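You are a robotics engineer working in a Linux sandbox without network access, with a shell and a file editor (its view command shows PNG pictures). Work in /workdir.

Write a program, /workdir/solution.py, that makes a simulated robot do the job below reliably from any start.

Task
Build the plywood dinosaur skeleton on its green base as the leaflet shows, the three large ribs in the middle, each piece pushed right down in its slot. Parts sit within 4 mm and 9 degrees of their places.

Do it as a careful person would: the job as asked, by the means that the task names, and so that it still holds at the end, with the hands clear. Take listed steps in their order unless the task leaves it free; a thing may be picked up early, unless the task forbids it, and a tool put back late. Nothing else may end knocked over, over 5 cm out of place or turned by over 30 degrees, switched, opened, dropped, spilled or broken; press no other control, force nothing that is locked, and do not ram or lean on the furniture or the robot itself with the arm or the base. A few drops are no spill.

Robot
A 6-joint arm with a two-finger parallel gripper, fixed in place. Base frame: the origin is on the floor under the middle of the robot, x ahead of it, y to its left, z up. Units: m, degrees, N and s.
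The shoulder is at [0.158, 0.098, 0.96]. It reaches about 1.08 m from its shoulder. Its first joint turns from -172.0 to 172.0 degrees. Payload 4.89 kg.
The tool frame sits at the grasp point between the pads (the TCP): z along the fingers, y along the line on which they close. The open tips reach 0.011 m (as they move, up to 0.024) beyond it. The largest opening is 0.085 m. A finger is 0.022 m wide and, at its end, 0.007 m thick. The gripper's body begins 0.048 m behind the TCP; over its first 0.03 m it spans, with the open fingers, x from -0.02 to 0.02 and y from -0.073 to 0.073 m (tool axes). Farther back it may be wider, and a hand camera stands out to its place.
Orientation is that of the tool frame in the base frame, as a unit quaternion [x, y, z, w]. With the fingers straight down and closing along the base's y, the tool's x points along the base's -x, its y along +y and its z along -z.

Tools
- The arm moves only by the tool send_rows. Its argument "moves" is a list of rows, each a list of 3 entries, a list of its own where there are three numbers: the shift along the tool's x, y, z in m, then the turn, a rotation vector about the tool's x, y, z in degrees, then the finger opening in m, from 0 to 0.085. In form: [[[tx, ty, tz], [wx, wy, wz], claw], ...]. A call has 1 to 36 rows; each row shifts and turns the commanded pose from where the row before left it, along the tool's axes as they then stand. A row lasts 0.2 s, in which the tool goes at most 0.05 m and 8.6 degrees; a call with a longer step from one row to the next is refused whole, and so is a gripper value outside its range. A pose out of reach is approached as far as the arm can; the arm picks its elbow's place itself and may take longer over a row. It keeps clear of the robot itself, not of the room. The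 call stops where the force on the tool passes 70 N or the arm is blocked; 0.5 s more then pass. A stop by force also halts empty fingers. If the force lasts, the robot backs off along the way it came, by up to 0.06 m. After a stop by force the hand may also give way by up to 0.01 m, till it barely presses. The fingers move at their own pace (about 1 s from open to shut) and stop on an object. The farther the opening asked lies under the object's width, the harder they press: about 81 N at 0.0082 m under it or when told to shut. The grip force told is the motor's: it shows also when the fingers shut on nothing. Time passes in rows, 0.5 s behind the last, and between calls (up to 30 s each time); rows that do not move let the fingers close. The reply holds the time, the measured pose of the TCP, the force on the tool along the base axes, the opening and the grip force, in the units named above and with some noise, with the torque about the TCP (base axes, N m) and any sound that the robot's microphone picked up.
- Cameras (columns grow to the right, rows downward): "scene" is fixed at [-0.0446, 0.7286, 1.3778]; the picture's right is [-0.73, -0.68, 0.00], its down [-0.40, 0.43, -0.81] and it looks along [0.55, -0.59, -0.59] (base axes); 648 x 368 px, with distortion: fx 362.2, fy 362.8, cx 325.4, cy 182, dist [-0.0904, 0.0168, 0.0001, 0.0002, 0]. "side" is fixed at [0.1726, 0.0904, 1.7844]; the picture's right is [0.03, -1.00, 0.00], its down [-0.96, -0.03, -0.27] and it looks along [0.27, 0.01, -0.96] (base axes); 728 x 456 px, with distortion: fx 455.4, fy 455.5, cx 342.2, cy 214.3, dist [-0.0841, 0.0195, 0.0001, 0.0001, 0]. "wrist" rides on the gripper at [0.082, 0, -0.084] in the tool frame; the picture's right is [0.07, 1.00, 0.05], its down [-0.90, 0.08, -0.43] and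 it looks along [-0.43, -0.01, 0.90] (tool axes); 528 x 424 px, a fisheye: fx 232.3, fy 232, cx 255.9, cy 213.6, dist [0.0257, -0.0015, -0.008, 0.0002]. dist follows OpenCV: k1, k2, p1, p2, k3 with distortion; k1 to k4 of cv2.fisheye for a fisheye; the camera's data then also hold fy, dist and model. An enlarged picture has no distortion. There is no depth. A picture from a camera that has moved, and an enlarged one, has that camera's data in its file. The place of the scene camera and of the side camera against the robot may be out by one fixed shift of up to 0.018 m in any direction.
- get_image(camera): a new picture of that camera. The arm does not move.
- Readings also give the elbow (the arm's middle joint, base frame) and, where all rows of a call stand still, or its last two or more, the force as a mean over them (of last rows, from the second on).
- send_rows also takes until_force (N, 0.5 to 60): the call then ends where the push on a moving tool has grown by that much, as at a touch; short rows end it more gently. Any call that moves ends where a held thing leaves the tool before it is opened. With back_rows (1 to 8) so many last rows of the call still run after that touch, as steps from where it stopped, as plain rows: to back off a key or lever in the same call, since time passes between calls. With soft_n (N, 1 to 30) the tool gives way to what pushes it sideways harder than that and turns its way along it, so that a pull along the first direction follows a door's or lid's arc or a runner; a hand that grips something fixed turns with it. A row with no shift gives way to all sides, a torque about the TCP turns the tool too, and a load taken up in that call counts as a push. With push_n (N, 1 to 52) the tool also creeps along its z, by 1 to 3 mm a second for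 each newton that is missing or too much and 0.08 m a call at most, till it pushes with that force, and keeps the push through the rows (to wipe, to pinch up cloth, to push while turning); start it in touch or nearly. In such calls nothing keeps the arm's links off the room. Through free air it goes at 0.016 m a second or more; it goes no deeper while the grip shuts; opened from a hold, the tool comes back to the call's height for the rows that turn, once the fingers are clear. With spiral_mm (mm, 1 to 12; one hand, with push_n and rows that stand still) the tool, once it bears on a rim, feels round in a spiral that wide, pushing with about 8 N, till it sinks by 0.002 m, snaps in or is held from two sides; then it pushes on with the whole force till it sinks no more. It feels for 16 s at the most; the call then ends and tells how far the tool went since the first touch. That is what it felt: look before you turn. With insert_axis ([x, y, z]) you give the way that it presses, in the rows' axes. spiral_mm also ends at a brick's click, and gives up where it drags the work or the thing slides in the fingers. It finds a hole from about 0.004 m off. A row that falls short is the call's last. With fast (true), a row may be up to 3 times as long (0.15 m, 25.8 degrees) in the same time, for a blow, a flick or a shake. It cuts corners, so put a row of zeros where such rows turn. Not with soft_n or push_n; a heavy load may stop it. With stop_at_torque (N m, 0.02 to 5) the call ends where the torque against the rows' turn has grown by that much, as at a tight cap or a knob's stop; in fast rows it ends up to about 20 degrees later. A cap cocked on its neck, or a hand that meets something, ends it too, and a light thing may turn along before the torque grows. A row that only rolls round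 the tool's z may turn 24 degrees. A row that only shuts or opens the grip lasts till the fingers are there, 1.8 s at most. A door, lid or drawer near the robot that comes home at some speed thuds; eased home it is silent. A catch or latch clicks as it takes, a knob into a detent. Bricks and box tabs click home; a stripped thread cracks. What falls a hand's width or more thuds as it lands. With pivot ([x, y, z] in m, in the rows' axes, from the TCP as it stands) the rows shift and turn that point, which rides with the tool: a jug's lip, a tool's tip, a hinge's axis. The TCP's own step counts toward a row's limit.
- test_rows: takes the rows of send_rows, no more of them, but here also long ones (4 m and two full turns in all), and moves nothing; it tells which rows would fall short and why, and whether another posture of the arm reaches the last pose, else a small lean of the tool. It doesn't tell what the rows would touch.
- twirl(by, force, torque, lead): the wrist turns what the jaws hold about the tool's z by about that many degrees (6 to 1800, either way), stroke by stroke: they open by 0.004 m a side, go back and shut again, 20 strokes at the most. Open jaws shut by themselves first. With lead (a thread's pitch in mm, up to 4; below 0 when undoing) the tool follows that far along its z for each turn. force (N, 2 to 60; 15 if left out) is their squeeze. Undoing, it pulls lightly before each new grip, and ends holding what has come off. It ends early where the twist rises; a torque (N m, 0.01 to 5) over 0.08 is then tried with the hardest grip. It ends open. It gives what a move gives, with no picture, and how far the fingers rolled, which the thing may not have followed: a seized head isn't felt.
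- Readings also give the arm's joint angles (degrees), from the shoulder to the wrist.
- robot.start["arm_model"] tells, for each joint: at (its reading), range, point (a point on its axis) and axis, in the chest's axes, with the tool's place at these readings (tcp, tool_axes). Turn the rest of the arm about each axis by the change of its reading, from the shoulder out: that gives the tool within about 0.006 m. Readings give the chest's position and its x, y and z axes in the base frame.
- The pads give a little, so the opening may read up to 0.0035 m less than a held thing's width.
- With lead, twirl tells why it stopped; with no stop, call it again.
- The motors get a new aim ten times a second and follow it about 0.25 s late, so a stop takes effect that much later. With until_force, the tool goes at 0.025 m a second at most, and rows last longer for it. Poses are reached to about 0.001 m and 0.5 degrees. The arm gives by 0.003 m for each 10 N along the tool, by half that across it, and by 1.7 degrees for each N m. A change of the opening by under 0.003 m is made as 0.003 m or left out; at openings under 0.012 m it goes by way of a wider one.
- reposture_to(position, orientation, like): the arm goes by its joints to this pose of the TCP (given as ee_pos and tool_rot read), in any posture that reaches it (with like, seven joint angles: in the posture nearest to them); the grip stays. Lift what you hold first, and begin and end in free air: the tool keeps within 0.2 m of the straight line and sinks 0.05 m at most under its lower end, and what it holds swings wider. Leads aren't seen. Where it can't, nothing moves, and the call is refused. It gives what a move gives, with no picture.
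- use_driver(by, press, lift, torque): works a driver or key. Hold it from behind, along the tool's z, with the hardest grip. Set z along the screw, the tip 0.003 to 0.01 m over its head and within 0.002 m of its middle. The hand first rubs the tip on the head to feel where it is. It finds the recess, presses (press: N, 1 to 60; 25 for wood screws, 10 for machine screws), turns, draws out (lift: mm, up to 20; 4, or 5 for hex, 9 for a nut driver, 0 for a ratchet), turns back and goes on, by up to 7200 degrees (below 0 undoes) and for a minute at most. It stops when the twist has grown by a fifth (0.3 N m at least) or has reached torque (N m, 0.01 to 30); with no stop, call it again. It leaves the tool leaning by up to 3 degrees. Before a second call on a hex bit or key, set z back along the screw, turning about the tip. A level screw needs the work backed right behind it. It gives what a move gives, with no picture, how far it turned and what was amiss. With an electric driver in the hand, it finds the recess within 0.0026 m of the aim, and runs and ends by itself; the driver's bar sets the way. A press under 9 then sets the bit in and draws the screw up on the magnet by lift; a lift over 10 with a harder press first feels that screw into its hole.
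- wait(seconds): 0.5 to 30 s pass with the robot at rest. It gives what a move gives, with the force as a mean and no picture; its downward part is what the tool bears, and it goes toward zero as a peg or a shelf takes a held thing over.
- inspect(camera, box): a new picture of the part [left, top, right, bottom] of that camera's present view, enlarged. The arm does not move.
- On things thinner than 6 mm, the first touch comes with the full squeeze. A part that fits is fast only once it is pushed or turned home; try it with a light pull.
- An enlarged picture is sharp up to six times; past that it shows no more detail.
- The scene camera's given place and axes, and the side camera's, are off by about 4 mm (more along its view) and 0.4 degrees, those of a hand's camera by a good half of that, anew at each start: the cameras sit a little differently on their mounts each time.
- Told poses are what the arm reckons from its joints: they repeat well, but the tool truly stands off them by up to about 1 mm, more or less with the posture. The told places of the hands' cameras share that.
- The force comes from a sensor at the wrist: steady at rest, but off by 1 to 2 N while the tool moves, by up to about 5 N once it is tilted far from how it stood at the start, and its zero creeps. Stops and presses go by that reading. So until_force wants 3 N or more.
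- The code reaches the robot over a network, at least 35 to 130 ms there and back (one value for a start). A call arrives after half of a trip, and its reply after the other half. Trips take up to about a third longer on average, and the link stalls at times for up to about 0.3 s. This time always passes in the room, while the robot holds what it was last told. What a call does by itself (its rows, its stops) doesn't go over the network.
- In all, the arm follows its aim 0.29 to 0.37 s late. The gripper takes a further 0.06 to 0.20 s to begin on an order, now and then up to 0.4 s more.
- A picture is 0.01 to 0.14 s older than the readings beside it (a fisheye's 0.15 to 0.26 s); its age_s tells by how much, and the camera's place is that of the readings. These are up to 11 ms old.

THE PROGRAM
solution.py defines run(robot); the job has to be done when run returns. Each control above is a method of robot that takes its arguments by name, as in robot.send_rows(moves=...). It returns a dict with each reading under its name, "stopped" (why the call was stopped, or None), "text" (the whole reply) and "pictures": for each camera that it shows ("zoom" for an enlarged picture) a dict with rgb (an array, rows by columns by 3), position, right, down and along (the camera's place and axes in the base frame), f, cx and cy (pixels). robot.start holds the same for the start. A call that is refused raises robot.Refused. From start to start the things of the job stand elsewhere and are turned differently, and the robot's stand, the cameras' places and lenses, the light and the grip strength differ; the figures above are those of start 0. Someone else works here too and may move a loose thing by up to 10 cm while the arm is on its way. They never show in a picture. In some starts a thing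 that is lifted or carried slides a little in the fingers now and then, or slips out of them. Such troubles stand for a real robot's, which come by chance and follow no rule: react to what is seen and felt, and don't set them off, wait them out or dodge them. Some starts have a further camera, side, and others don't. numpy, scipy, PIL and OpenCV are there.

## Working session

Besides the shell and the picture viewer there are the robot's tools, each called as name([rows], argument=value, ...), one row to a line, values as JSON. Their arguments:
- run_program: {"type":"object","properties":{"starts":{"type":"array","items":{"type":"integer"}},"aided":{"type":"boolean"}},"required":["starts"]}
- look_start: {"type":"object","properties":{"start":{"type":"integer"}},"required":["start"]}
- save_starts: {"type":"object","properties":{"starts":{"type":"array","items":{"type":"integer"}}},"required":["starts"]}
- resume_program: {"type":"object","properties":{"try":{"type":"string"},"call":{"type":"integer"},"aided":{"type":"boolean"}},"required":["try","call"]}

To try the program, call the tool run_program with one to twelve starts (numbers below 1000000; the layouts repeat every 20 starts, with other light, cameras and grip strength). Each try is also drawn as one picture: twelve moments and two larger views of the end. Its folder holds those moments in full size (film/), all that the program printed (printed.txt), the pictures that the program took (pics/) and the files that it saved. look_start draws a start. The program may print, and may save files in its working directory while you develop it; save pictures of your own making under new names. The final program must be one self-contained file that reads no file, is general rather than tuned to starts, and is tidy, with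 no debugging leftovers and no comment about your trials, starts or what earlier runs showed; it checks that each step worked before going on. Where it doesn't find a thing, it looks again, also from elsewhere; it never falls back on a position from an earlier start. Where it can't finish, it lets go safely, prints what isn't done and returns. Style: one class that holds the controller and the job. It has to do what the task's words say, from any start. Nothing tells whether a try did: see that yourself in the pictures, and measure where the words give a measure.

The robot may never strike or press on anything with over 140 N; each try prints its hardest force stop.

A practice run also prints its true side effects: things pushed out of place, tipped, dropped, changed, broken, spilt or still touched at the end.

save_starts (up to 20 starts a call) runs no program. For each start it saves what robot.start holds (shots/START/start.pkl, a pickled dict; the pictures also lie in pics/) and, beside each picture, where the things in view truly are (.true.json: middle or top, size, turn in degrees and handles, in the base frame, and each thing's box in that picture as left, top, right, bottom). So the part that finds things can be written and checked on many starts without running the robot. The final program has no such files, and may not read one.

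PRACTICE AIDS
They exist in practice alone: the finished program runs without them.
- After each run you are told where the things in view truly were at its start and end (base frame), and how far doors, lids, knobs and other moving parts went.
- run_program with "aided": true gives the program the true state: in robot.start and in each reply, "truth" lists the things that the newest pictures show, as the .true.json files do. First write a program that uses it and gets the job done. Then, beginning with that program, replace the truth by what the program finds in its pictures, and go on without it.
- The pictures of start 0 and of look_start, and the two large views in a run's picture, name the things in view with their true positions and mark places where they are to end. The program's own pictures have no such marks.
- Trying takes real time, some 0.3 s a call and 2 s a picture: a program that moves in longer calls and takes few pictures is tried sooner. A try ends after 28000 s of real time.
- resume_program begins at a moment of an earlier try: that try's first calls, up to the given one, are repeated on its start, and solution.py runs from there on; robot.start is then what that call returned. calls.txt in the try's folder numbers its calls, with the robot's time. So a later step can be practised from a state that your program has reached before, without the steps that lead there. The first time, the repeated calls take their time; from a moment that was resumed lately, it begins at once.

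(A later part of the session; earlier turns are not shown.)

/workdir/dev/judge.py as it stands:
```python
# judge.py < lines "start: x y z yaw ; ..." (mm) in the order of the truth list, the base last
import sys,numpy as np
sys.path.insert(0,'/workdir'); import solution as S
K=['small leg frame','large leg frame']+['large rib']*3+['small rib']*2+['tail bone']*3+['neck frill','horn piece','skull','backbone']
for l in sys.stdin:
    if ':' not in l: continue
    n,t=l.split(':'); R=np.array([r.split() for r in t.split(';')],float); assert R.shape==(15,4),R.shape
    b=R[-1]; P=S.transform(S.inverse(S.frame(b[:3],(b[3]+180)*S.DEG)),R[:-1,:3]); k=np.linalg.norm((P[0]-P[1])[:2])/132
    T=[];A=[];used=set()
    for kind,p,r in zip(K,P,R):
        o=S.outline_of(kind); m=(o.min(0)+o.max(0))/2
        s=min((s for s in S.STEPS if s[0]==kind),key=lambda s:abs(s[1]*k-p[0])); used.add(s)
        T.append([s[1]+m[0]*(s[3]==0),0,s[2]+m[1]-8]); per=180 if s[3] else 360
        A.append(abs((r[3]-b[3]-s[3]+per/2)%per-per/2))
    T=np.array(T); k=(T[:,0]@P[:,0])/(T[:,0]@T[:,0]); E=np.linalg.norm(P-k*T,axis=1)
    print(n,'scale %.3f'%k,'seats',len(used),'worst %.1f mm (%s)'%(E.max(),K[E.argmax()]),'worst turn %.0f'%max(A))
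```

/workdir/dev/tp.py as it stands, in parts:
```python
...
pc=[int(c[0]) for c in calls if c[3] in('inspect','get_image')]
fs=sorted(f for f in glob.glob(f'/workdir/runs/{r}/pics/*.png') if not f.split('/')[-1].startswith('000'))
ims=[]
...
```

View /workdir/runs/047_start147/film.png

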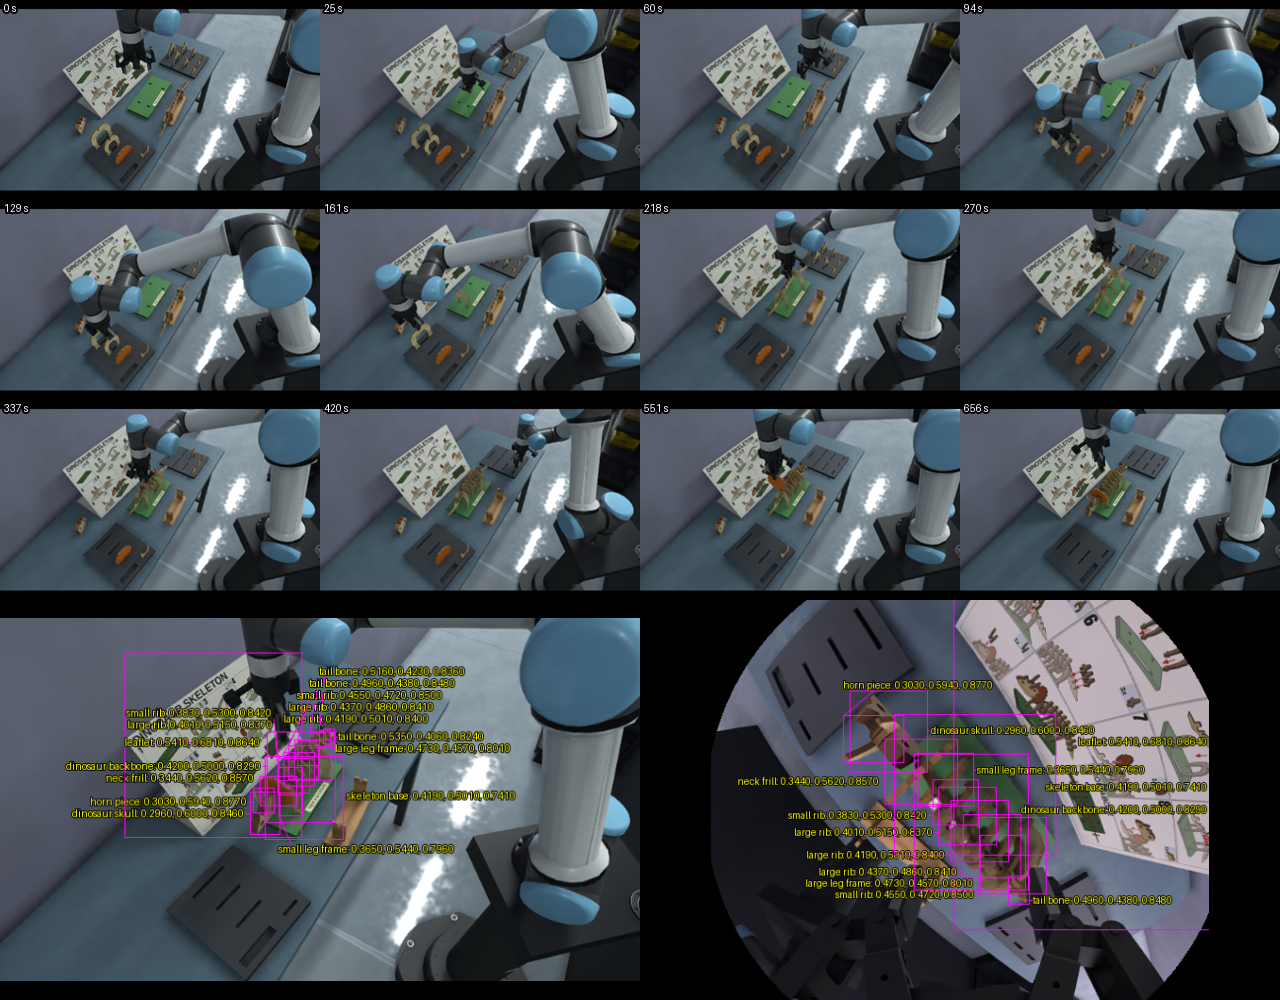

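run_program(starts=[150,151,152,153,154,155,156,157,158,159])

```text
start 150: the program ran to its end; ended at 571 s after 327 calls; force stops 0; side effects: none; picture: runs/048_start150/film.png
truly, at the start (base frame, m): small leg frame middle [0.105, 0.695, 0.803], turned 155.0 degrees; large leg frame middle [0.129, 0.746, 0.808], turned 155.0 degrees; large rib middle [0.584, 0.36, 0.798], turned 140.0 degrees; large rib middle [0.653, 0.302, 0.798], turned 140.0 degrees; large rib middle [0.655, 0.374, 0.798], turned 140.0 degrees; small rib middle [0.548, 0.317, 0.788], turned 140.0 degrees; small rib middle [0.617, 0.259, 0.788], turned 140.0 degrees; tail bone middle [0.499, 0.285, 0.773], turned 140.0 degrees; tail bone middle [0.546, 0.245, 0.773], turned 140.0 degrees; tail bone middle [0.593, 0.205, 0.773], turned 140.0 degrees; neck frill middle [0.081, 0.644, 0.79], turned 155.0 degrees; horn piece middle [0.109, 0.568, 0.779], turned 155.0 degrees; dinosaur skull middle [0.264, 0.821, 0.769], turned -150.0 degrees; dinosaur backbone middle [0.283, 0.388, 0.794], turned -34.0 degrees; leg holder middle [0.093, 0.669, 0.754], turned -25.0 degrees; backbone holder middle [0.282, 0.388, 0.785], turned -34.0 degrees
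truly, at the end (base frame, m): small leg frame middle [0.338, 0.57, 0.802], turned 30.0 degrees; large leg frame middle [0.4, 0.463, 0.807], turned 31.0 degrees; large rib middle [0.358, 0.534, 0.839], turned -149.0 degrees; large rib middle [0.369, 0.516, 0.842], turned -150.0 degrees; large rib middle [0.38, 0.499, 0.843], turned -150.0 degrees; small rib middle [0.348, 0.552, 0.843], turned -150.0 degrees; small rib middle [0.39, 0.481, 0.851], turned -150.0 degrees; tail bone middle [0.414, 0.441, 0.849], turned -150.0 degrees; tail bone middle [0.425, 0.421, 0.839], turned -149.0 degrees; tail bone middle [0.436, 0.402, 0.827], turned -150.0 degrees; neck frill middle [0.325, 0.591, 0.857], turned 30.0 degrees; horn piece middle [0.302, 0.631, 0.875], turned -150.0 degrees; dinosaur skull middle [0.298, 0.638, 0.847], turned -60.0 degrees; dinosaur backbone middle [0.369, 0.516, 0.832], turned -60.0 degrees; skeleton base middle [0.369, 0.516, 0.754], turned -59.0 degrees; leaflet middle [0.525, 0.688, 0.884], turned -40.0 degrees

start 151: the program ran to its end; ended at 649 s after 351 calls; force stops 0; side effects: none; picture: runs/048_start151/film.png
truly, at the start (base frame, m): small leg frame middle [0.482, 0.555, 0.79], turned 117.0 degrees; large leg frame middle [0.532, 0.579, 0.795], turned 117.0 degrees; large rib middle [0.68, -0.091, 0.784], turned 90.0 degrees; large rib middle [0.679, -0.18, 0.784], turned 90.0 degrees; large rib middle [0.735, -0.136, 0.784], turned 90.0 degrees; small rib middle [0.624, -0.091, 0.775], turned 90.0 degrees; small rib middle [0.624, -0.18, 0.775], turned 90.0 degrees; tail bone middle [0.569, -0.074, 0.76], turned 90.0 degrees; tail bone middle [0.568, -0.135, 0.76], turned 90.0 degrees; tail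 bone middle [0.568, -0.196, 0.76], turned 90.0 degrees; neck frill middle [0.432, 0.53, 0.776], turned 117.0 degrees; horn piece middle [0.408, 0.454, 0.766], turned 117.0 degrees; dinosaur skull middle [0.284, 0.416, 0.756], turned -37.0 degrees; dinosaur backbone middle [0.393, 0.113, 0.781], turned -68.0 degrees; rib holder middle [0.652, -0.135, 0.741], turned -90.0 degrees
truly, at the end (base frame, m): small leg frame middle [0.502, 0.25, 0.789], turned 9.0 degrees; large leg frame middle [0.52, 0.13, 0.794], turned 9.0 degrees; large rib middle [0.508, 0.21, 0.825], turned -171.0 degrees; large rib middle [0.511, 0.19, 0.828], turned 9.0 degrees; large rib middle [0.514, 0.17, 0.829], turned 9.0 degrees; small rib middle [0.505, 0.23, 0.83], turned -171.0 degrees; small rib middle [0.518, 0.15, 0.837], turned 9.0 degrees; tail bone middle [0.524, 0.104, 0.835], turned 8.0 degrees; tail bone middle [0.528, 0.082, 0.824], turned 9.0 degrees; tail bone middle [0.531, 0.06, 0.813], turned 9.0 degrees; neck frill middle [0.498, 0.274, 0.843], turned 9.0 degrees; horn piece middle [0.491, 0.32, 0.861], turned -171.0 degrees; dinosaur skull middle [0.49, 0.328, 0.833], turned -81.0 degrees; dinosaur backbone middle [0.511, 0.189, 0.818], turned -81.0 degrees; skeleton base middle [0.511, 0.19, 0.741], turned -81.0 degrees; leaflet middle [0.735, 0.232, 0.862], turned -66.0 degrees
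The small leg frame slipped out of the fingers.
The small rib slipped out of the fingers.

start 152: the program ran to its end; ended at 614 s after 323 calls; force stops 0; side effects: none; picture: runs/048_start152/film.png
truly, at the start (base frame, m): small leg frame middle [0.183, 0.526, 0.807], turned 143.0 degrees; large leg frame middle [0.217, 0.572, 0.812], turned 143.0 degrees; large rib middle [0.673, 0.181, 0.801], turned 115.0 degrees; large rib middle [0.711, 0.098, 0.801], turned 115.0 degrees; large rib middle [0.744, 0.163, 0.801], turned 115.0 degrees; small rib middle [0.621, 0.157, 0.792], turned 115.0 degrees; small rib middle [0.66, 0.074, 0.792], turned 115.0 degrees; tail bone middle [0.562, 0.149, 0.776], turned 115.0 degrees; tail bone middle [0.589, 0.092, 0.776], turned 115.0 degrees; tail bone middle [0.615, 0.035, 0.776], turned 115.0 degrees; neck frill middle [0.149, 0.481, 0.793], turned 143.0 degrees; horn piece middle [0.162, 0.4, 0.782], turned 143.0 degrees; dinosaur skull middle [0.24, 0.656, 0.772], turned 139.0 degrees; dinosaur backbone middle [0.299, 0.211, 0.798], turned -44.0 degrees; rib holder middle [0.666, 0.128, 0.757], turned -65.0 degrees
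truly, at the end (base frame, m): small leg frame middle [0.36, 0.386, 0.806], turned 33.0 degrees; large leg frame middle [0.429, 0.282, 0.811], turned 33.0 degrees; large rib middle [0.383, 0.352, 0.843], turned 34.0 degrees; large rib middle [0.395, 0.334, 0.846], turned 33.0 degrees; large rib middle [0.406, 0.317, 0.847], turned 34.0 degrees; small rib middle [0.372, 0.369, 0.848], turned -147.0 degrees; small rib middle [0.417, 0.299, 0.855], turned 33.0 degrees; tail bone middle [0.444, 0.26, 0.853], turned 33.0 degrees; tail bone middle [0.456, 0.241, 0.843], turned 33.0 degrees; tail bone middle [0.469, 0.222, 0.831], turned 33.0 degrees; neck frill middle [0.346, 0.407, 0.861], turned 34.0 degrees; horn piece middle [0.321, 0.446, 0.88], turned -146.0 degrees; dinosaur skull middle [0.316, 0.453, 0.851], turned -57.0 degrees; dinosaur backbone middle [0.395, 0.333, 0.836], turned -57.0 degrees; skeleton base middle [0.394, 0.334, 0.757], turned -57.0 degrees; leaflet middle [0.544, 0.519, 0.88], turned -41.0 degrees

start 153: the program ran to its end; ended at 597 s after 340 calls; force stops 0; side effects: none; picture: runs/048_start153/film.png
truly, at the start (base frame, m): small leg frame middle [0.168, 0.705, 0.797], turned 129.0 degrees; large leg frame middle [0.217, 0.744, 0.803], turned 129.0 degrees; large rib middle [0.621, 0.269, 0.791], turned 149.0 degrees; large rib middle [0.707, 0.217, 0.791], turned 149.0 degrees; large rib middle [0.697, 0.296, 0.791], turned 149.0 degrees; small rib middle [0.589, 0.215, 0.78], turned 149.0 degrees; small rib middle [0.675, 0.163, 0.78], turned 149.0 degrees; tail bone middle [0.54, 0.171, 0.763], turned 149.0 degrees; tail bone middle [0.599, 0.135, 0.763], turned 149.0 degrees; tail bone middle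 [0.659, 0.099, 0.763], turned 149.0 degrees; neck frill middle [0.118, 0.666, 0.782], turned 129.0 degrees; horn piece middle [0.11, 0.576, 0.77], turned 129.0 degrees; dinosaur skull middle [0.256, 0.548, 0.758], turned 51.0 degrees; dinosaur backbone middle [0.351, 0.339, 0.787], turned -49.0 degrees; leg holder middle [0.143, 0.685, 0.742], turned -51.0 degrees; skeleton base middle [0.427, 0.466, 0.742], turned -51.0 degrees
truly, at the end (base frame, m): small leg frame middle [0.384, 0.52, 0.796], turned 39.0 degrees; large leg frame middle [0.471, 0.413, 0.802], turned 39.0 degrees; large rib middle [0.413, 0.484, 0.837], turned -141.0 degrees; large rib middle [0.427, 0.467, 0.84], turned 39.0 degrees; large rib middle [0.441, 0.449, 0.841], turned 39.0 degrees; small rib middle [0.398, 0.503, 0.842], turned -141.0 degrees; small rib middle [0.456, 0.431, 0.85], turned 39.0 degrees; tail bone middle [0.489, 0.39, 0.848], turned 39.0 degrees; tail bone middle [0.505, 0.37, 0.836], turned 39.0 degrees; tail bone middle [0.52, 0.35, 0.824], turned 39.0 degrees; neck frill middle [0.367, 0.542, 0.857], turned 39.0 degrees; horn piece middle [0.334, 0.582, 0.878], turned -141.0 degrees; dinosaur skull middle [0.329, 0.589, 0.846], turned -51.0 degrees; dinosaur backbone middle [0.428, 0.466, 0.829], turned -51.0 degrees; skeleton base middle [0.427, 0.466, 0.742], turned -51.0 degrees; leaflet middle [0.549, 0.68, 0.864], turned -43.0 degrees

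start 154: the program ran to its end; ended at 567 s after 324 calls; force stops 0; side effects: none; picture: runs/048_start154/film.png
truly, at the start (base frame, m): small leg frame middle [0.181, 0.675, 0.796], turned 136.0 degrees; large leg frame middle [0.224, 0.718, 0.801], turned 136.0 degrees; large rib middle [0.65, 0.266, 0.789], turned 133.0 degrees; large rib middle [0.716, 0.195, 0.789], turned 133.0 degrees; large rib middle [0.727, 0.271, 0.789], turned 133.0 degrees; small rib middle [0.605, 0.225, 0.779], turned 133.0 degrees; small rib middle [0.671, 0.154, 0.779], turned 133.0 degrees; tail bone middle [0.549, 0.197, 0.763], turned 133.0 degrees; tail bone middle [0.594, 0.148, 0.763], turned 133.0 degrees; tail bone middle [0.639, 0.099, 0.763], turned 133.0 degrees; neck frill middle [0.139, 0.631, 0.781], turned 136.0 degrees; horn piece middle [0.141, 0.544, 0.769], turned 136.0 degrees; dinosaur skull middle [0.079, 0.519, 0.758], turned 129.0 degrees; dinosaur backbone middle [0.337, 0.327, 0.786], turned -45.0 degrees; backbone holder middle [0.336, 0.327, 0.776], turned -45.0 degrees; skeleton base middle [0.423, 0.435, 0.743], turned -51.0 degrees
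truly, at the end (base frame, m): small leg frame middle [0.381, 0.487, 0.794], turned 39.0 degrees; large leg frame middle [0.465, 0.384, 0.8], turned 39.0 degrees; large rib middle [0.409, 0.453, 0.834], turned 39.0 degrees; large rib middle [0.424, 0.436, 0.837], turned 39.0 degrees; large rib middle [0.437, 0.418, 0.838], turned 39.0 degrees; small rib middle [0.396, 0.47, 0.839], turned -141.0 degrees; small rib middle [0.451, 0.401, 0.847], turned 39.0 degrees; tail bone middle [0.483, 0.362, 0.844], turned 39.0 degrees; tail bone middle [0.498, 0.343, 0.833], turned 39.0 degrees; tail bone middle [0.514, 0.324, 0.821], turned 39.0 degrees; neck frill middle [0.365, 0.508, 0.853], turned 40.0 degrees; horn piece middle [0.334, 0.546, 0.873], turned -141.0 degrees; dinosaur skull middle [0.328, 0.553, 0.843], turned -51.0 degrees; dinosaur backbone middle [0.424, 0.435, 0.826], turned -51.0 degrees; skeleton base middle [0.423, 0.435, 0.743], turned -51.0 degrees; leaflet middle [0.566, 0.631, 0.875], turned -41.0 degrees

start 155: the program ran to its end; ended at 612 s after 371 calls; force stops 0; side effects: none; picture: runs/048_start155/film.png
truly, at the start (base frame, m): small leg frame middle [0.058, 0.798, 0.814], turned 141.0 degrees; large leg frame middle [0.098, 0.848, 0.82], turned 141.0 degrees; large rib middle [0.557, 0.373, 0.808], turned 157.0 degrees; large rib middle [0.652, 0.332, 0.808], turned 157.0 degrees; large rib middle [0.63, 0.412, 0.808], turned 157.0 degrees; small rib middle [0.532, 0.314, 0.797], turned 157.0 degrees; small rib middle [0.626, 0.273, 0.797], turned 157.0 degrees; tail bone middle [0.489, 0.263, 0.779], turned 157.0 degrees; tail bone middle [0.554, 0.235, 0.779], turned 157.0 degrees; tail bone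 middle [0.619, 0.206, 0.779], turned 157.0 degrees; neck frill middle [0.017, 0.748, 0.799], turned 141.0 degrees; horn piece middle [0.028, 0.656, 0.786], turned 141.0 degrees; dinosaur skull middle [0.251, 0.815, 0.775], turned 91.0 degrees; dinosaur backbone middle [0.252, 0.463, 0.804], turned -41.0 degrees; rib holder middle [0.592, 0.323, 0.758], turned -23.0 degrees
truly, at the end (base frame, m): small leg frame middle [0.304, 0.649, 0.813], turned 37.0 degrees; large leg frame middle [0.389, 0.537, 0.819], turned 37.0 degrees; large rib middle [0.333, 0.612, 0.855], turned -143.0 degrees; large rib middle [0.347, 0.593, 0.858], turned -143.0 degrees; large rib middle [0.361, 0.574, 0.859], turned -143.0 degrees; small rib middle [0.318, 0.631, 0.86], turned -143.0 degrees; small rib middle [0.375, 0.555, 0.869], turned -143.0 degrees; tail bone middle [0.408, 0.513, 0.866], turned -143.0 degrees; tail bone middle [0.424, 0.492, 0.855], turned -143.0 degrees; tail bone middle [0.439, 0.472, 0.842], turned -142.0 degrees; neck frill middle [0.287, 0.672, 0.876], turned 38.0 degrees; horn piece middle [0.255, 0.713, 0.896], turned -143.0 degrees; dinosaur skull middle [0.249, 0.721, 0.864], turned -53.0 degrees; dinosaur backbone middle [0.347, 0.592, 0.847], turned -53.0 degrees; skeleton base middle [0.347, 0.593, 0.758], turned -53.0 degrees; leaflet middle [0.504, 0.774, 0.893], turned -39.0 degrees

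start 156: the program ran to its end; ended at 676 s after 355 calls; force stops 0; side effects: none; picture: runs/048_start156/film.png
truly, at the start (base frame, m): small leg frame middle [0.583, 0.444, 0.804], turned 101.0 degrees; large leg frame middle [0.644, 0.455, 0.81], turned 101.0 degrees; large rib middle [0.61, -0.206, 0.798], turned 90.0 degrees; large rib middle [0.61, -0.305, 0.798], turned 90.0 degrees; large rib middle [0.672, -0.256, 0.798], turned 90.0 degrees; small rib middle [0.548, -0.205, 0.787], turned 90.0 degrees; small rib middle [0.548, -0.305, 0.787], turned 90.0 degrees; tail bone middle [0.486, -0.186, 0.77], turned 90.0 degrees; tail bone middle [0.486, -0.255, 0.77], turned 90.0 degrees; tail bone middle [0.485, -0.323, 0.77], turned 90.0 degrees; neck frill middle [0.522, 0.432, 0.789], turned 101.0 degrees; horn piece middle [0.473, 0.358, 0.777], turned 101.0 degrees; dinosaur skull middle [0.379, 0.444, 0.766], turned 109.0 degrees; dinosaur backbone middle [0.457, 0.12, 0.794], turned -80.0 degrees; rib holder middle [0.579, -0.255, 0.75], turned -90.0 degrees
truly, at the end (base frame, m): small leg frame middle [0.583, 0.205, 0.803], turned 16.0 degrees; large leg frame middle [0.62, 0.074, 0.809], turned 16.0 degrees; large rib middle [0.596, 0.161, 0.843], turned 16.0 degrees; large rib middle [0.602, 0.139, 0.846], turned 16.0 degrees; large rib middle [0.608, 0.117, 0.847], turned 16.0 degrees; small rib middle [0.589, 0.183, 0.848], turned 16.0 degrees; small rib middle [0.614, 0.095, 0.857], turned 16.0 degrees; tail bone middle [0.628, 0.046, 0.854], turned 16.0 degrees; tail bone middle [0.635, 0.022, 0.843], turned 16.0 degrees; tail bone middle [0.642, -0.002, 0.83], turned 16.0 degrees; neck frill middle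 [0.576, 0.231, 0.863], turned 16.0 degrees; horn piece middle [0.562, 0.28, 0.883], turned 16.0 degrees; dinosaur skull middle [0.559, 0.289, 0.852], turned -74.0 degrees; dinosaur backbone middle [0.602, 0.138, 0.835], turned -74.0 degrees; skeleton base middle [0.602, 0.139, 0.75], turned -74.0 degrees; leaflet middle [0.828, 0.154, 0.88], turned -85.0 degrees
The large rib slipped out of the fingers.
The skull slipped out of the fingers.

start 157: the program ran to its end; ended at 595 s after 340 calls; force stops 0; side effects: none; picture: runs/048_start157/film.png
truly, at the start (base frame, m): small leg frame middle [0.474, 0.52, 0.807], turned 109.0 degrees; large leg frame middle [0.534, 0.54, 0.813], turned 109.0 degrees; large rib middle [0.689, -0.11, 0.801], turned 94.0 degrees; large rib middle [0.696, -0.211, 0.801], turned 94.0 degrees; large rib middle [0.756, -0.156, 0.801], turned 94.0 degrees; small rib middle [0.625, -0.114, 0.79], turned 94.0 degrees; small rib middle [0.632, -0.216, 0.79], turned 94.0 degrees; tail bone middle [0.56, -0.099, 0.773], turned 94.0 degrees; tail bone middle [0.565, -0.169, 0.773], turned 94.0 degrees; tail bone middle [0.57, -0.239, 0.773], turned 94.0 degrees; neck frill middle [0.414, 0.499, 0.792], turned 109.0 degrees; horn piece middle [0.374, 0.417, 0.78], turned 109.0 degrees; dinosaur skull middle [0.574, 0.37, 0.768], turned -131.0 degrees; dinosaur backbone middle [0.454, 0.155, 0.797], turned -81.0 degrees; rib holder middle [0.66, -0.163, 0.752], turned -86.0 degrees
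truly, at the end (base frame, m): small leg frame middle [0.57, 0.252, 0.806], turned 8.0 degrees; large leg frame middle [0.59, 0.113, 0.812], turned 8.0 degrees; large rib middle [0.577, 0.206, 0.848], turned 8.0 degrees; large rib middle [0.58, 0.183, 0.851], turned 8.0 degrees; large rib middle [0.584, 0.16, 0.852], turned 8.0 degrees; small rib middle [0.574, 0.229, 0.853], turned -172.0 degrees; small rib middle [0.587, 0.137, 0.862], turned 8.0 degrees; tail bone middle [0.595, 0.084, 0.859], turned 8.0 degrees; tail bone middle [0.598, 0.059, 0.847], turned 9.0 degrees; tail bone middle [0.602, 0.033, 0.835], turned 8.0 degrees; neck frill middle [0.567, 0.28, 0.869], turned 8.0 degrees; horn piece middle [0.56, 0.331, 0.889], turned -172.0 degrees; dinosaur skull middle [0.558, 0.34, 0.857], turned -82.0 degrees; dinosaur backbone middle [0.581, 0.182, 0.84], turned -82.0 degrees; skeleton base middle [0.58, 0.183, 0.752], turned -82.0 degrees; leaflet middle [0.79, 0.314, 0.873], turned -78.0 degrees

start 158: the program ran to its end; ended at 600 s after 324 calls; force stops 0; side effects: none; picture: runs/048_start158/film.png
truly, at the start (base frame, m): small leg frame middle [0.385, 0.712, 0.794], turned 125.0 degrees; large leg frame middle [0.433, 0.744, 0.799], turned 125.0 degrees; large rib middle [0.768, 0.104, 0.788], turned 105.0 degrees; large rib middle [0.791, 0.015, 0.788], turned 105.0 degrees; large rib middle [0.836, 0.074, 0.788], turned 105.0 degrees; small rib middle [0.712, 0.09, 0.779], turned 105.0 degrees; small rib middle [0.736, 0.0, 0.779], turned 105.0 degrees; tail bone middle [0.652, 0.092, 0.763], turned 105.0 degrees; tail bone middle [0.668, 0.031, 0.763], turned 105.0 degrees; tail bone middle [0.684, -0.031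, 0.763], turned 105.0 degrees; neck frill middle [0.338, 0.679, 0.78], turned 125.0 degrees; horn piece middle [0.324, 0.597, 0.769], turned 125.0 degrees; dinosaur skull middle [0.343, 0.434, 0.758], turned -172.0 degrees; dinosaur backbone middle [0.477, 0.244, 0.785], turned -57.0 degrees; rib holder middle [0.752, 0.052, 0.743], turned -75.0 degrees
truly, at the end (base frame, m): small leg frame middle [0.517, 0.428, 0.793], turned 26.0 degrees; large leg frame middle [0.573, 0.313, 0.798], turned 26.0 degrees; large rib middle [0.536, 0.39, 0.83], turned -154.0 degrees; large rib middle [0.545, 0.37, 0.833], turned 26.0 degrees; large rib middle [0.555, 0.352, 0.834], turned 26.0 degrees; small rib middle [0.527, 0.409, 0.835], turned -154.0 degrees; small rib middle [0.564, 0.333, 0.843], turned 26.0 degrees; tail bone middle [0.585, 0.289, 0.841], turned 26.0 degrees; tail bone middle [0.595, 0.269, 0.83], turned 26.0 degrees; tail bone middle [0.605, 0.248, 0.819], turned 26.0 degrees; neck frill middle [0.506, 0.45, 0.849], turned 26.0 degrees; horn piece middle [0.486, 0.493, 0.868], turned -154.0 degrees; dinosaur skull middle [0.482, 0.5, 0.839], turned -64.0 degrees; dinosaur backbone middle [0.546, 0.37, 0.823], turned -64.0 degrees; leaflet middle [0.714, 0.474, 0.858], turned -56.0 degrees; skeleton base middle [0.545, 0.37, 0.743], turned -64.0 degrees

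start 159: the program ran to its end; ended at 690 s after 371 calls; force stops 0; side effects: none; picture: runs/048_start159/film.png
truly, at the start (base frame, m): small leg frame middle [0.226, 0.573, 0.809], turned 120.0 degrees; large leg frame middle [0.277, 0.602, 0.814], turned 120.0 degrees; large rib middle [0.772, 0.223, 0.803], turned 115.0 degrees; large rib middle [0.811, 0.138, 0.803], turned 115.0 degrees; large rib middle [0.845, 0.205, 0.803], turned 115.0 degrees; small rib middle [0.719, 0.199, 0.793], turned 115.0 degrees; small rib middle [0.758, 0.114, 0.793], turned 115.0 degrees; tail bone middle [0.659, 0.19, 0.777], turned 115.0 degrees; tail bone middle [0.685, 0.132, 0.777], turned 115.0 degrees; tail bone middle [0.712, 0.074, 0.777], turned 115.0 degrees; neck frill middle [0.175, 0.544, 0.794], turned 120.0 degrees; horn piece middle [0.154, 0.463, 0.783], turned 120.0 degrees; dinosaur skull middle [0.348, 0.368, 0.773], turned -43.0 degrees; dinosaur backbone middle [0.428, 0.209, 0.799], turned -36.0 degrees; leg holder middle [0.201, 0.559, 0.757], turned -60.0 degrees; skeleton base middle [0.484, 0.361, 0.757], turned -45.0 degrees
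truly, at the end (base frame, m): small leg frame middle [0.438, 0.406, 0.807], turned 45.0 degrees; large leg frame middle [0.529, 0.316, 0.813], turned 45.0 degrees; large rib middle [0.469, 0.376, 0.845], turned 45.0 degrees; large rib middle [0.484, 0.361, 0.848], turned 45.0 degrees; large rib middle [0.499, 0.346, 0.849], turned 45.0 degrees; small rib middle [0.454, 0.391, 0.85], turned 45.0 degrees; small rib middle [0.514, 0.331, 0.858], turned 45.0 degrees; tail bone middle [0.549, 0.296, 0.856], turned 45.0 degrees; tail bone middle [0.565, 0.28, 0.845], turned 45.0 degrees; tail bone middle [0.582, 0.263, 0.833], turned 45.0 degrees; neck frill middle [0.42, 0.425, 0.864], turned 45.0 degrees; horn piece middle [0.386, 0.458, 0.883], turned 45.0 degrees; dinosaur skull middle [0.38, 0.464, 0.854], turned -45.0 degrees; dinosaur backbone middle [0.484, 0.36, 0.838], turned -45.0 degrees; skeleton base middle [0.484, 0.361, 0.757], turned -45.0 degrees; leaflet middle [0.636, 0.528, 0.883], turned -49.0 degrees
The small leg frame slipped out of the fingers.
The skull slipped out of the fingers.
```

```bash
cd /workdir; python3 dev/judge.py <<'E'
150: 338 570 802 30;400 463 807 31;358 534 839 -149;369 516 842 -150;380 499 843 -150;348 552 843 -150;390 481 851 -150;414 441 849 -150;425 421 839 -149;436 402 827 -150;325 591 857 30;302 631 875 -150;298 638 847 -60;369 516 832 -60;369 516 754 -59
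151: 502 250 789 9;520 130 794 9;508 210 825 -171;511 190 828 9;514 170 829 9;505 230 830 -171;518 150 837 9;524 104 835 8;528 82 824 9;531 60 813 9;498 274 843 9;491 320 861 -171;490 328 833 -81;511 189 818 -81;511 190 741 -81
152: 360 386 806 33;429 282 811 33;383 352 843 34;395 334 846 33;406 317 847 34;372 369 848 -147;417 299 855 33;444 260 853 33;456 241 843 33;469 222 831 33;346 407 861 34;321 446 880 -146;316 453 851 -57;395 333 836 -57;394 334 757 -57
153: 384 520 796 39;471 413 802 39;413 484 837 -141;427 467 840 39;441 449 841 39;398 503 842 -141;456 431 850 39;489 390 848 39;505 370 836 39;520 350 824 39;367 542 857 39;334 582 878 -141;329 589 846 -51;428 466 829 -51;427 466 742 -51
154: 381 487 794 39;465 384 800 39;409 453 834 39;424 436 837 39;437 418 838 39;396 470 839 -141;451 401 847 39;483 362 844 39;498 343 833 39;514 324 821 39;365 508 853 40;334 546 873 -141;328 553 843 -51;424 435 826 -51;423 435 743 -51
155: 304 649 813 37;389 537 819 37;333 612 855 -143;347 593 858 -143;361 574 859 -143;318 631 860 -143;375 555 869 -143;408 513 866 -143;424 492 855 -143;439 472 842 -142;287 672 876 38;255 713 896 -143;249 721 864 -53;347 592 847 -53;347 593 758 -53
156: 583 205 803 16;620 74 809 16;596 161 843 16;602 139 846 16;608 117 847 16;589 183 848 16;614 95 857 16;628 46 854 16;635 22 843 16;642 -2 830 16;576 231 863 16;562 280 883 16;559 289 852 -74;602 138 835 -74;602 139 750 -74
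157: 570 252 806 8;590 113 812 8;577 206 848 8;580 183 851 8;584 160 852 8;574 229 853 -172;587 137 862 8;595 84 859 8;598 59 847 9;602 33 835 8;567 280 869 8;560 331 889 -172;558 340 857 -82;581 182 840 -82;580 183 752 -82
158: 517 428 793 26;573 313 798 26;536 390 830 -154;545 370 833 26;555 352 834 26;527 409 835 -154;564 333 843 26;585 289 841 26;595 269 830 26;605 248 819 26;506 450 849 26;486 493 868 -154;482 500 839 -64;546 370 823 -64;545 370 743 -64
159: 438 406 807 45;529 316 813 45;469 376 845 45;484 361 848 45;499 346 849 45;454 391 850 45;514 331 858 45;549 296 856 45;565 280 845 45;582 263 833 45;420 425 864 45;386 458 883 45;380 464 854 -45;484 360 838 -45;484 361 757 -45
E
for d in runs/048_start*; do echo $d $(grep -c get_image $d/calls.txt) "$(cat $d/printed.txt | tr '\n' ' ')"; done; cmp solution.py dev/final_v047.py && cmp solution.py runs/048_start159/solution.py && echo same
python3 - <<'E'
import glob,cv2,numpy as np
ims=[]
for d in sorted(glob.glob('/workdir/runs/04[78]_start*')):
    f=sorted(glob.glob(d+'/pics/*.png'))[-2]; im=cv2.imread(f); s=320/max(im.shape[:2]); im=cv2.resize(im,None,fx=s,fy=s,interpolation=cv2.INTER_AREA)
    o=np.zeros((320,320,3),np.uint8); o[:im.shape[0],:im.shape[1]]=im; cv2.putText(o,d[-3:],(5,20),0,0.6,(0,255,255),2); ims.append(o)
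cv2.imwrite('/workdir/dev/ends.png',np.vstack([np.hstack(ims[i:i+5]) for i in range(0,20,5)]))
E
```

```text
150 scale 0.938 seats 14 worst 2.1 mm (skull) worst turn 1
151 scale 0.927 seats 14 worst 1.1 mm (skull) worst turn 1
152 scale 0.948 seats 14 worst 1.9 mm (tail bone) worst turn 1
153 scale 1.049 seats 14 worst 1.3 mm (skull) worst turn 0
154 scale 1.009 seats 14 worst 1.5 mm (large rib) worst turn 1
155 scale 1.073 seats 14 worst 1.6 mm (horn piece) worst turn 1
156 scale 1.035 seats 14 worst 1.4 mm (skull) worst turn 0
157 scale 1.062 seats 14 worst 1.2 mm (tail bone) worst turn 1
158 scale 0.962 seats 14 worst 1.3 mm (large rib) worst turn 0
159 scale 0.975 seats 14 worst 0.8 mm (large leg frame) worst turn 0
runs/048_start150 13 
runs/048_start151 19 The small leg frame slipped out of the fingers. The small rib slipped out of the fingers. 
runs/048_start152 13 
runs/048_start153 13 
runs/048_start154 13 
runs/048_start155 13 
runs/048_start156 19 The large rib slipped out of the fingers. The skull slipped out of the fingers. 
runs/048_start157 13 
runs/048_start158 13 
runs/048_start159 19 The small leg frame slipped out of the fingers. The skull slipped out of the fingers. 
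same
```

View /workdir/dev/ends.png

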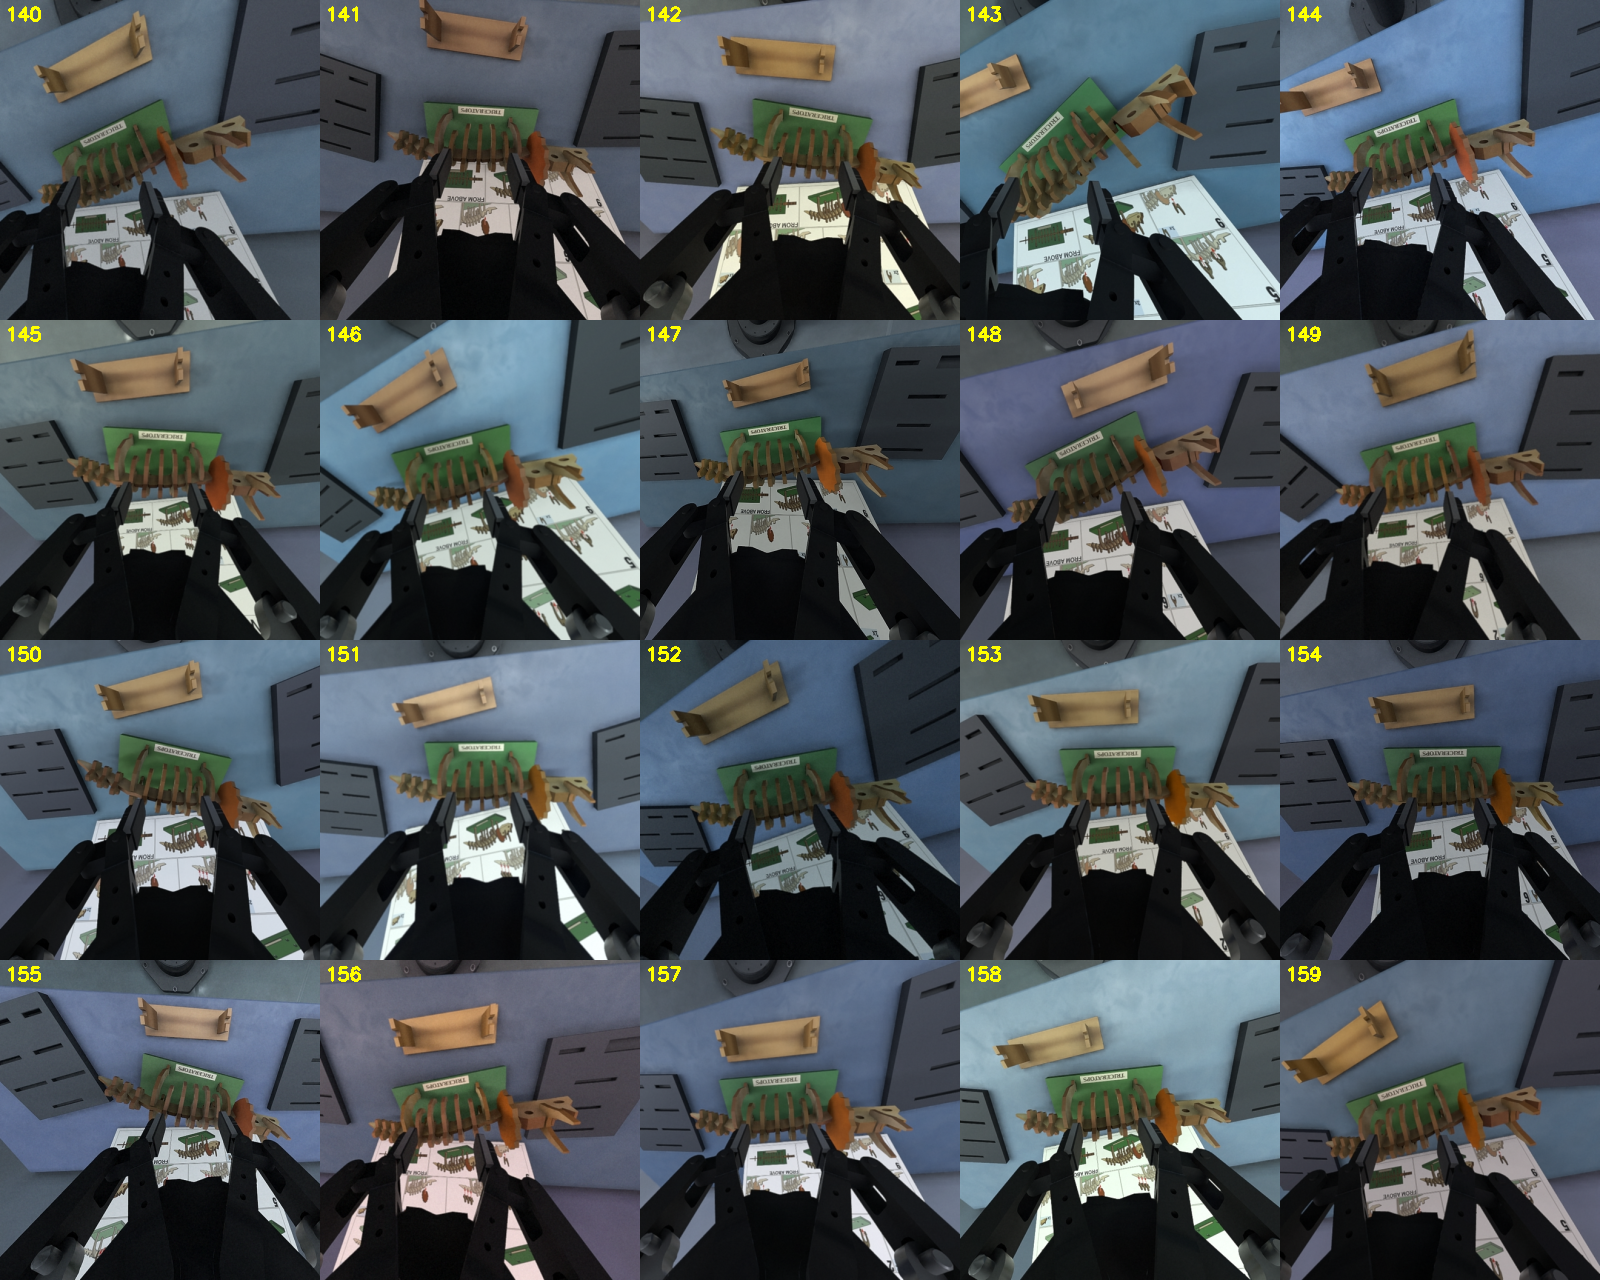

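```bash
cd /workdir; for d in runs/04[78]_start*; do echo $d insp $(grep -c " inspect" $d/calls.txt) test $(grep -c test_rows $d/calls.txt) ; done; sed -n '1,3p;45,75p' runs/048_start155/calls.txt | cut -c1-140; echo ...; tail -120 runs/048_start155/calls.txt | cut -c1-110
```

```text
runs/047_start140 insp 107 test 4
runs/047_start141 insp 104 test 0
runs/047_start142 insp 104 test 0
runs/047_start143 insp 110 test 0
runs/047_start144 insp 110 test 0
runs/047_start145 insp 104 test 0
runs/047_start146 insp 104 test 0
runs/047_start147 insp 110 test 2
runs/047_start148 insp 104 test 0
runs/047_start149 insp 104 test 0
runs/048_start150 insp 104 test 0
runs/048_start151 insp 110 test 0
runs/048_start152 insp 104 test 0
runs/048_start153 insp 110 test 0
runs/048_start154 insp 104 test 0
runs/048_start155 insp 110 test 32
runs/048_start156 insp 110 test 0
runs/048_start157 insp 110 test 0
runs/048_start158 insp 104 test 0
runs/048_start159 insp 116 test 0
1 0.1 s get_image
2 4.0 s send_rows
3 4.1 s get_image
45 86.9 s test_rows
46 87.0 s test_rows
47 87.0 s test_rows
48 87.2 s test_rows
49 87.3 s test_rows
50 87.4 s test_rows
51 87.5 s test_rows
52 87.6 s test_rows
53 87.7 s test_rows
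54 87.8 s test_rows
55 87.8 s test_rows
56 87.9 s test_rows
57 88.0 s test_rows
58 88.1 s test_rows
59 88.2 s test_rows
60 88.3 s test_rows
61 88.3 s test_rows
62 88.5 s test_rows
63 88.5 s test_rows
64 88.9 s test_rows
65 89.2 s test_rows
66 89.3 s test_rows
67 89.4 s test_rows
68 89.7 s test_rows
69 90.0 s test_rows
70 90.3 s test_rows
71 95.2 s send_rows
72 99.2 s send_rows
73 100.7 s send_rows
74 102.4 s send_rows
75 105.4 s send_rows
...
252 411.7 s send_rows
253 411.8 s inspect
254 415.0 s send_rows
255 415.0 s inspect
256 417.6 s send_rows
257 421.6 s send_rows
258 423.7 s send_rows
259 425.5 s send_rows
260 429.2 s send_rows
261 429.3 s inspect
262 431.0 s send_rows
263 431.1 s inspect
264 432.8 s send_rows
265 432.9 s inspect
266 435.8 s send_rows
267 435.9 s inspect
268 437.7 s send_rows
269 437.8 s inspect
270 439.9 s send_rows
271 439.9 s inspect
272 440.4 s inspect
273 441.7 s send_rows
274 443.0 s send_rows
275 445.6 s send_rows
276 445.6 s inspect
277 449.6 s send_rows
278 449.7 s inspect
279 452.2 s send_rows
280 456.2 s send_rows
281 457.9 s send_rows
282 459.6 s send_rows
283 463.4 s send_rows
284 463.5 s inspect
285 465.4 s send_rows
286 465.5 s inspect
287 467.2 s send_rows
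288 467.3 s inspect
289 470.2 s send_rows
290 470.3 s inspect
291 472.1 s send_rows
292 472.2 s inspect
293 474.3 s send_rows
294 474.3 s inspect
295 474.7 s inspect
296 476.3 s send_rows
297 477.6 s send_rows
298 480.2 s send_rows
299 480.2 s inspect
300 485.0 s send_rows
301 485.1 s inspect
302 489.8 s send_rows
303 494.0 s send_rows
304 495.5 s send_rows
305 497.2 s send_rows
306 502.6 s send_rows
307 502.7 s inspect
308 504.4 s send_rows
309 504.5 s inspect
310 506.2 s send_rows
311 506.2 s inspect
312 509.8 s send_rows
313 509.9 s inspect
314 511.4 s send_rows
315 512.7 s send_rows
316 516.6 s send_rows
317 516.7 s inspect
318 521.5 s send_rows
319 521.5 s inspect
320 527.8 s send_rows
321 531.8 s send_rows
322 533.5 s send_rows
323 535.2 s send_rows
324 543.0 s send_rows
325 543.0 s inspect
326 544.8 s send_rows
327 544.8 s inspect
328 546.5 s send_rows
329 546.6 s inspect
330 548.9 s send_rows
331 549.0 s inspect
332 550.9 s send_rows
333 550.9 s inspect
334 553.0 s send_rows
335 553.1 s inspect
336 553.5 s inspect
337 555.0 s send_rows
338 556.3 s send_rows
339 560.5 s send_rows
340 560.5 s inspect
341 563.7 s send_rows
342 563.8 s inspect
343 567.1 s send_rows
344 571.0 s send_rows
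345 572.7 s send_rows
346 574.4 s send_rows
347 579.1 s send_rows
348 579.1 s inspect
349 580.7 s send_rows
350 580.8 s inspect
351 582.5 s send_rows
352 583.9 s send_rows
353 583.9 s inspect
354 586.5 s send_rows
355 586.5 s inspect
356 588.4 s send_rows
357 588.5 s inspect
358 590.6 s send_rows
359 590.6 s inspect
360 591.1 s inspect
361 592.6 s send_rows
362 593.9 s send_rows
363 596.3 s send_rows
364 596.4 s inspect
365 599.6 s send_rows
366 599.6 s inspect
367 604.4 s send_rows
368 604.5 s inspect
369 609.2 s send_rows
370 609.3 s inspect
371 612.0 s send_rows
```

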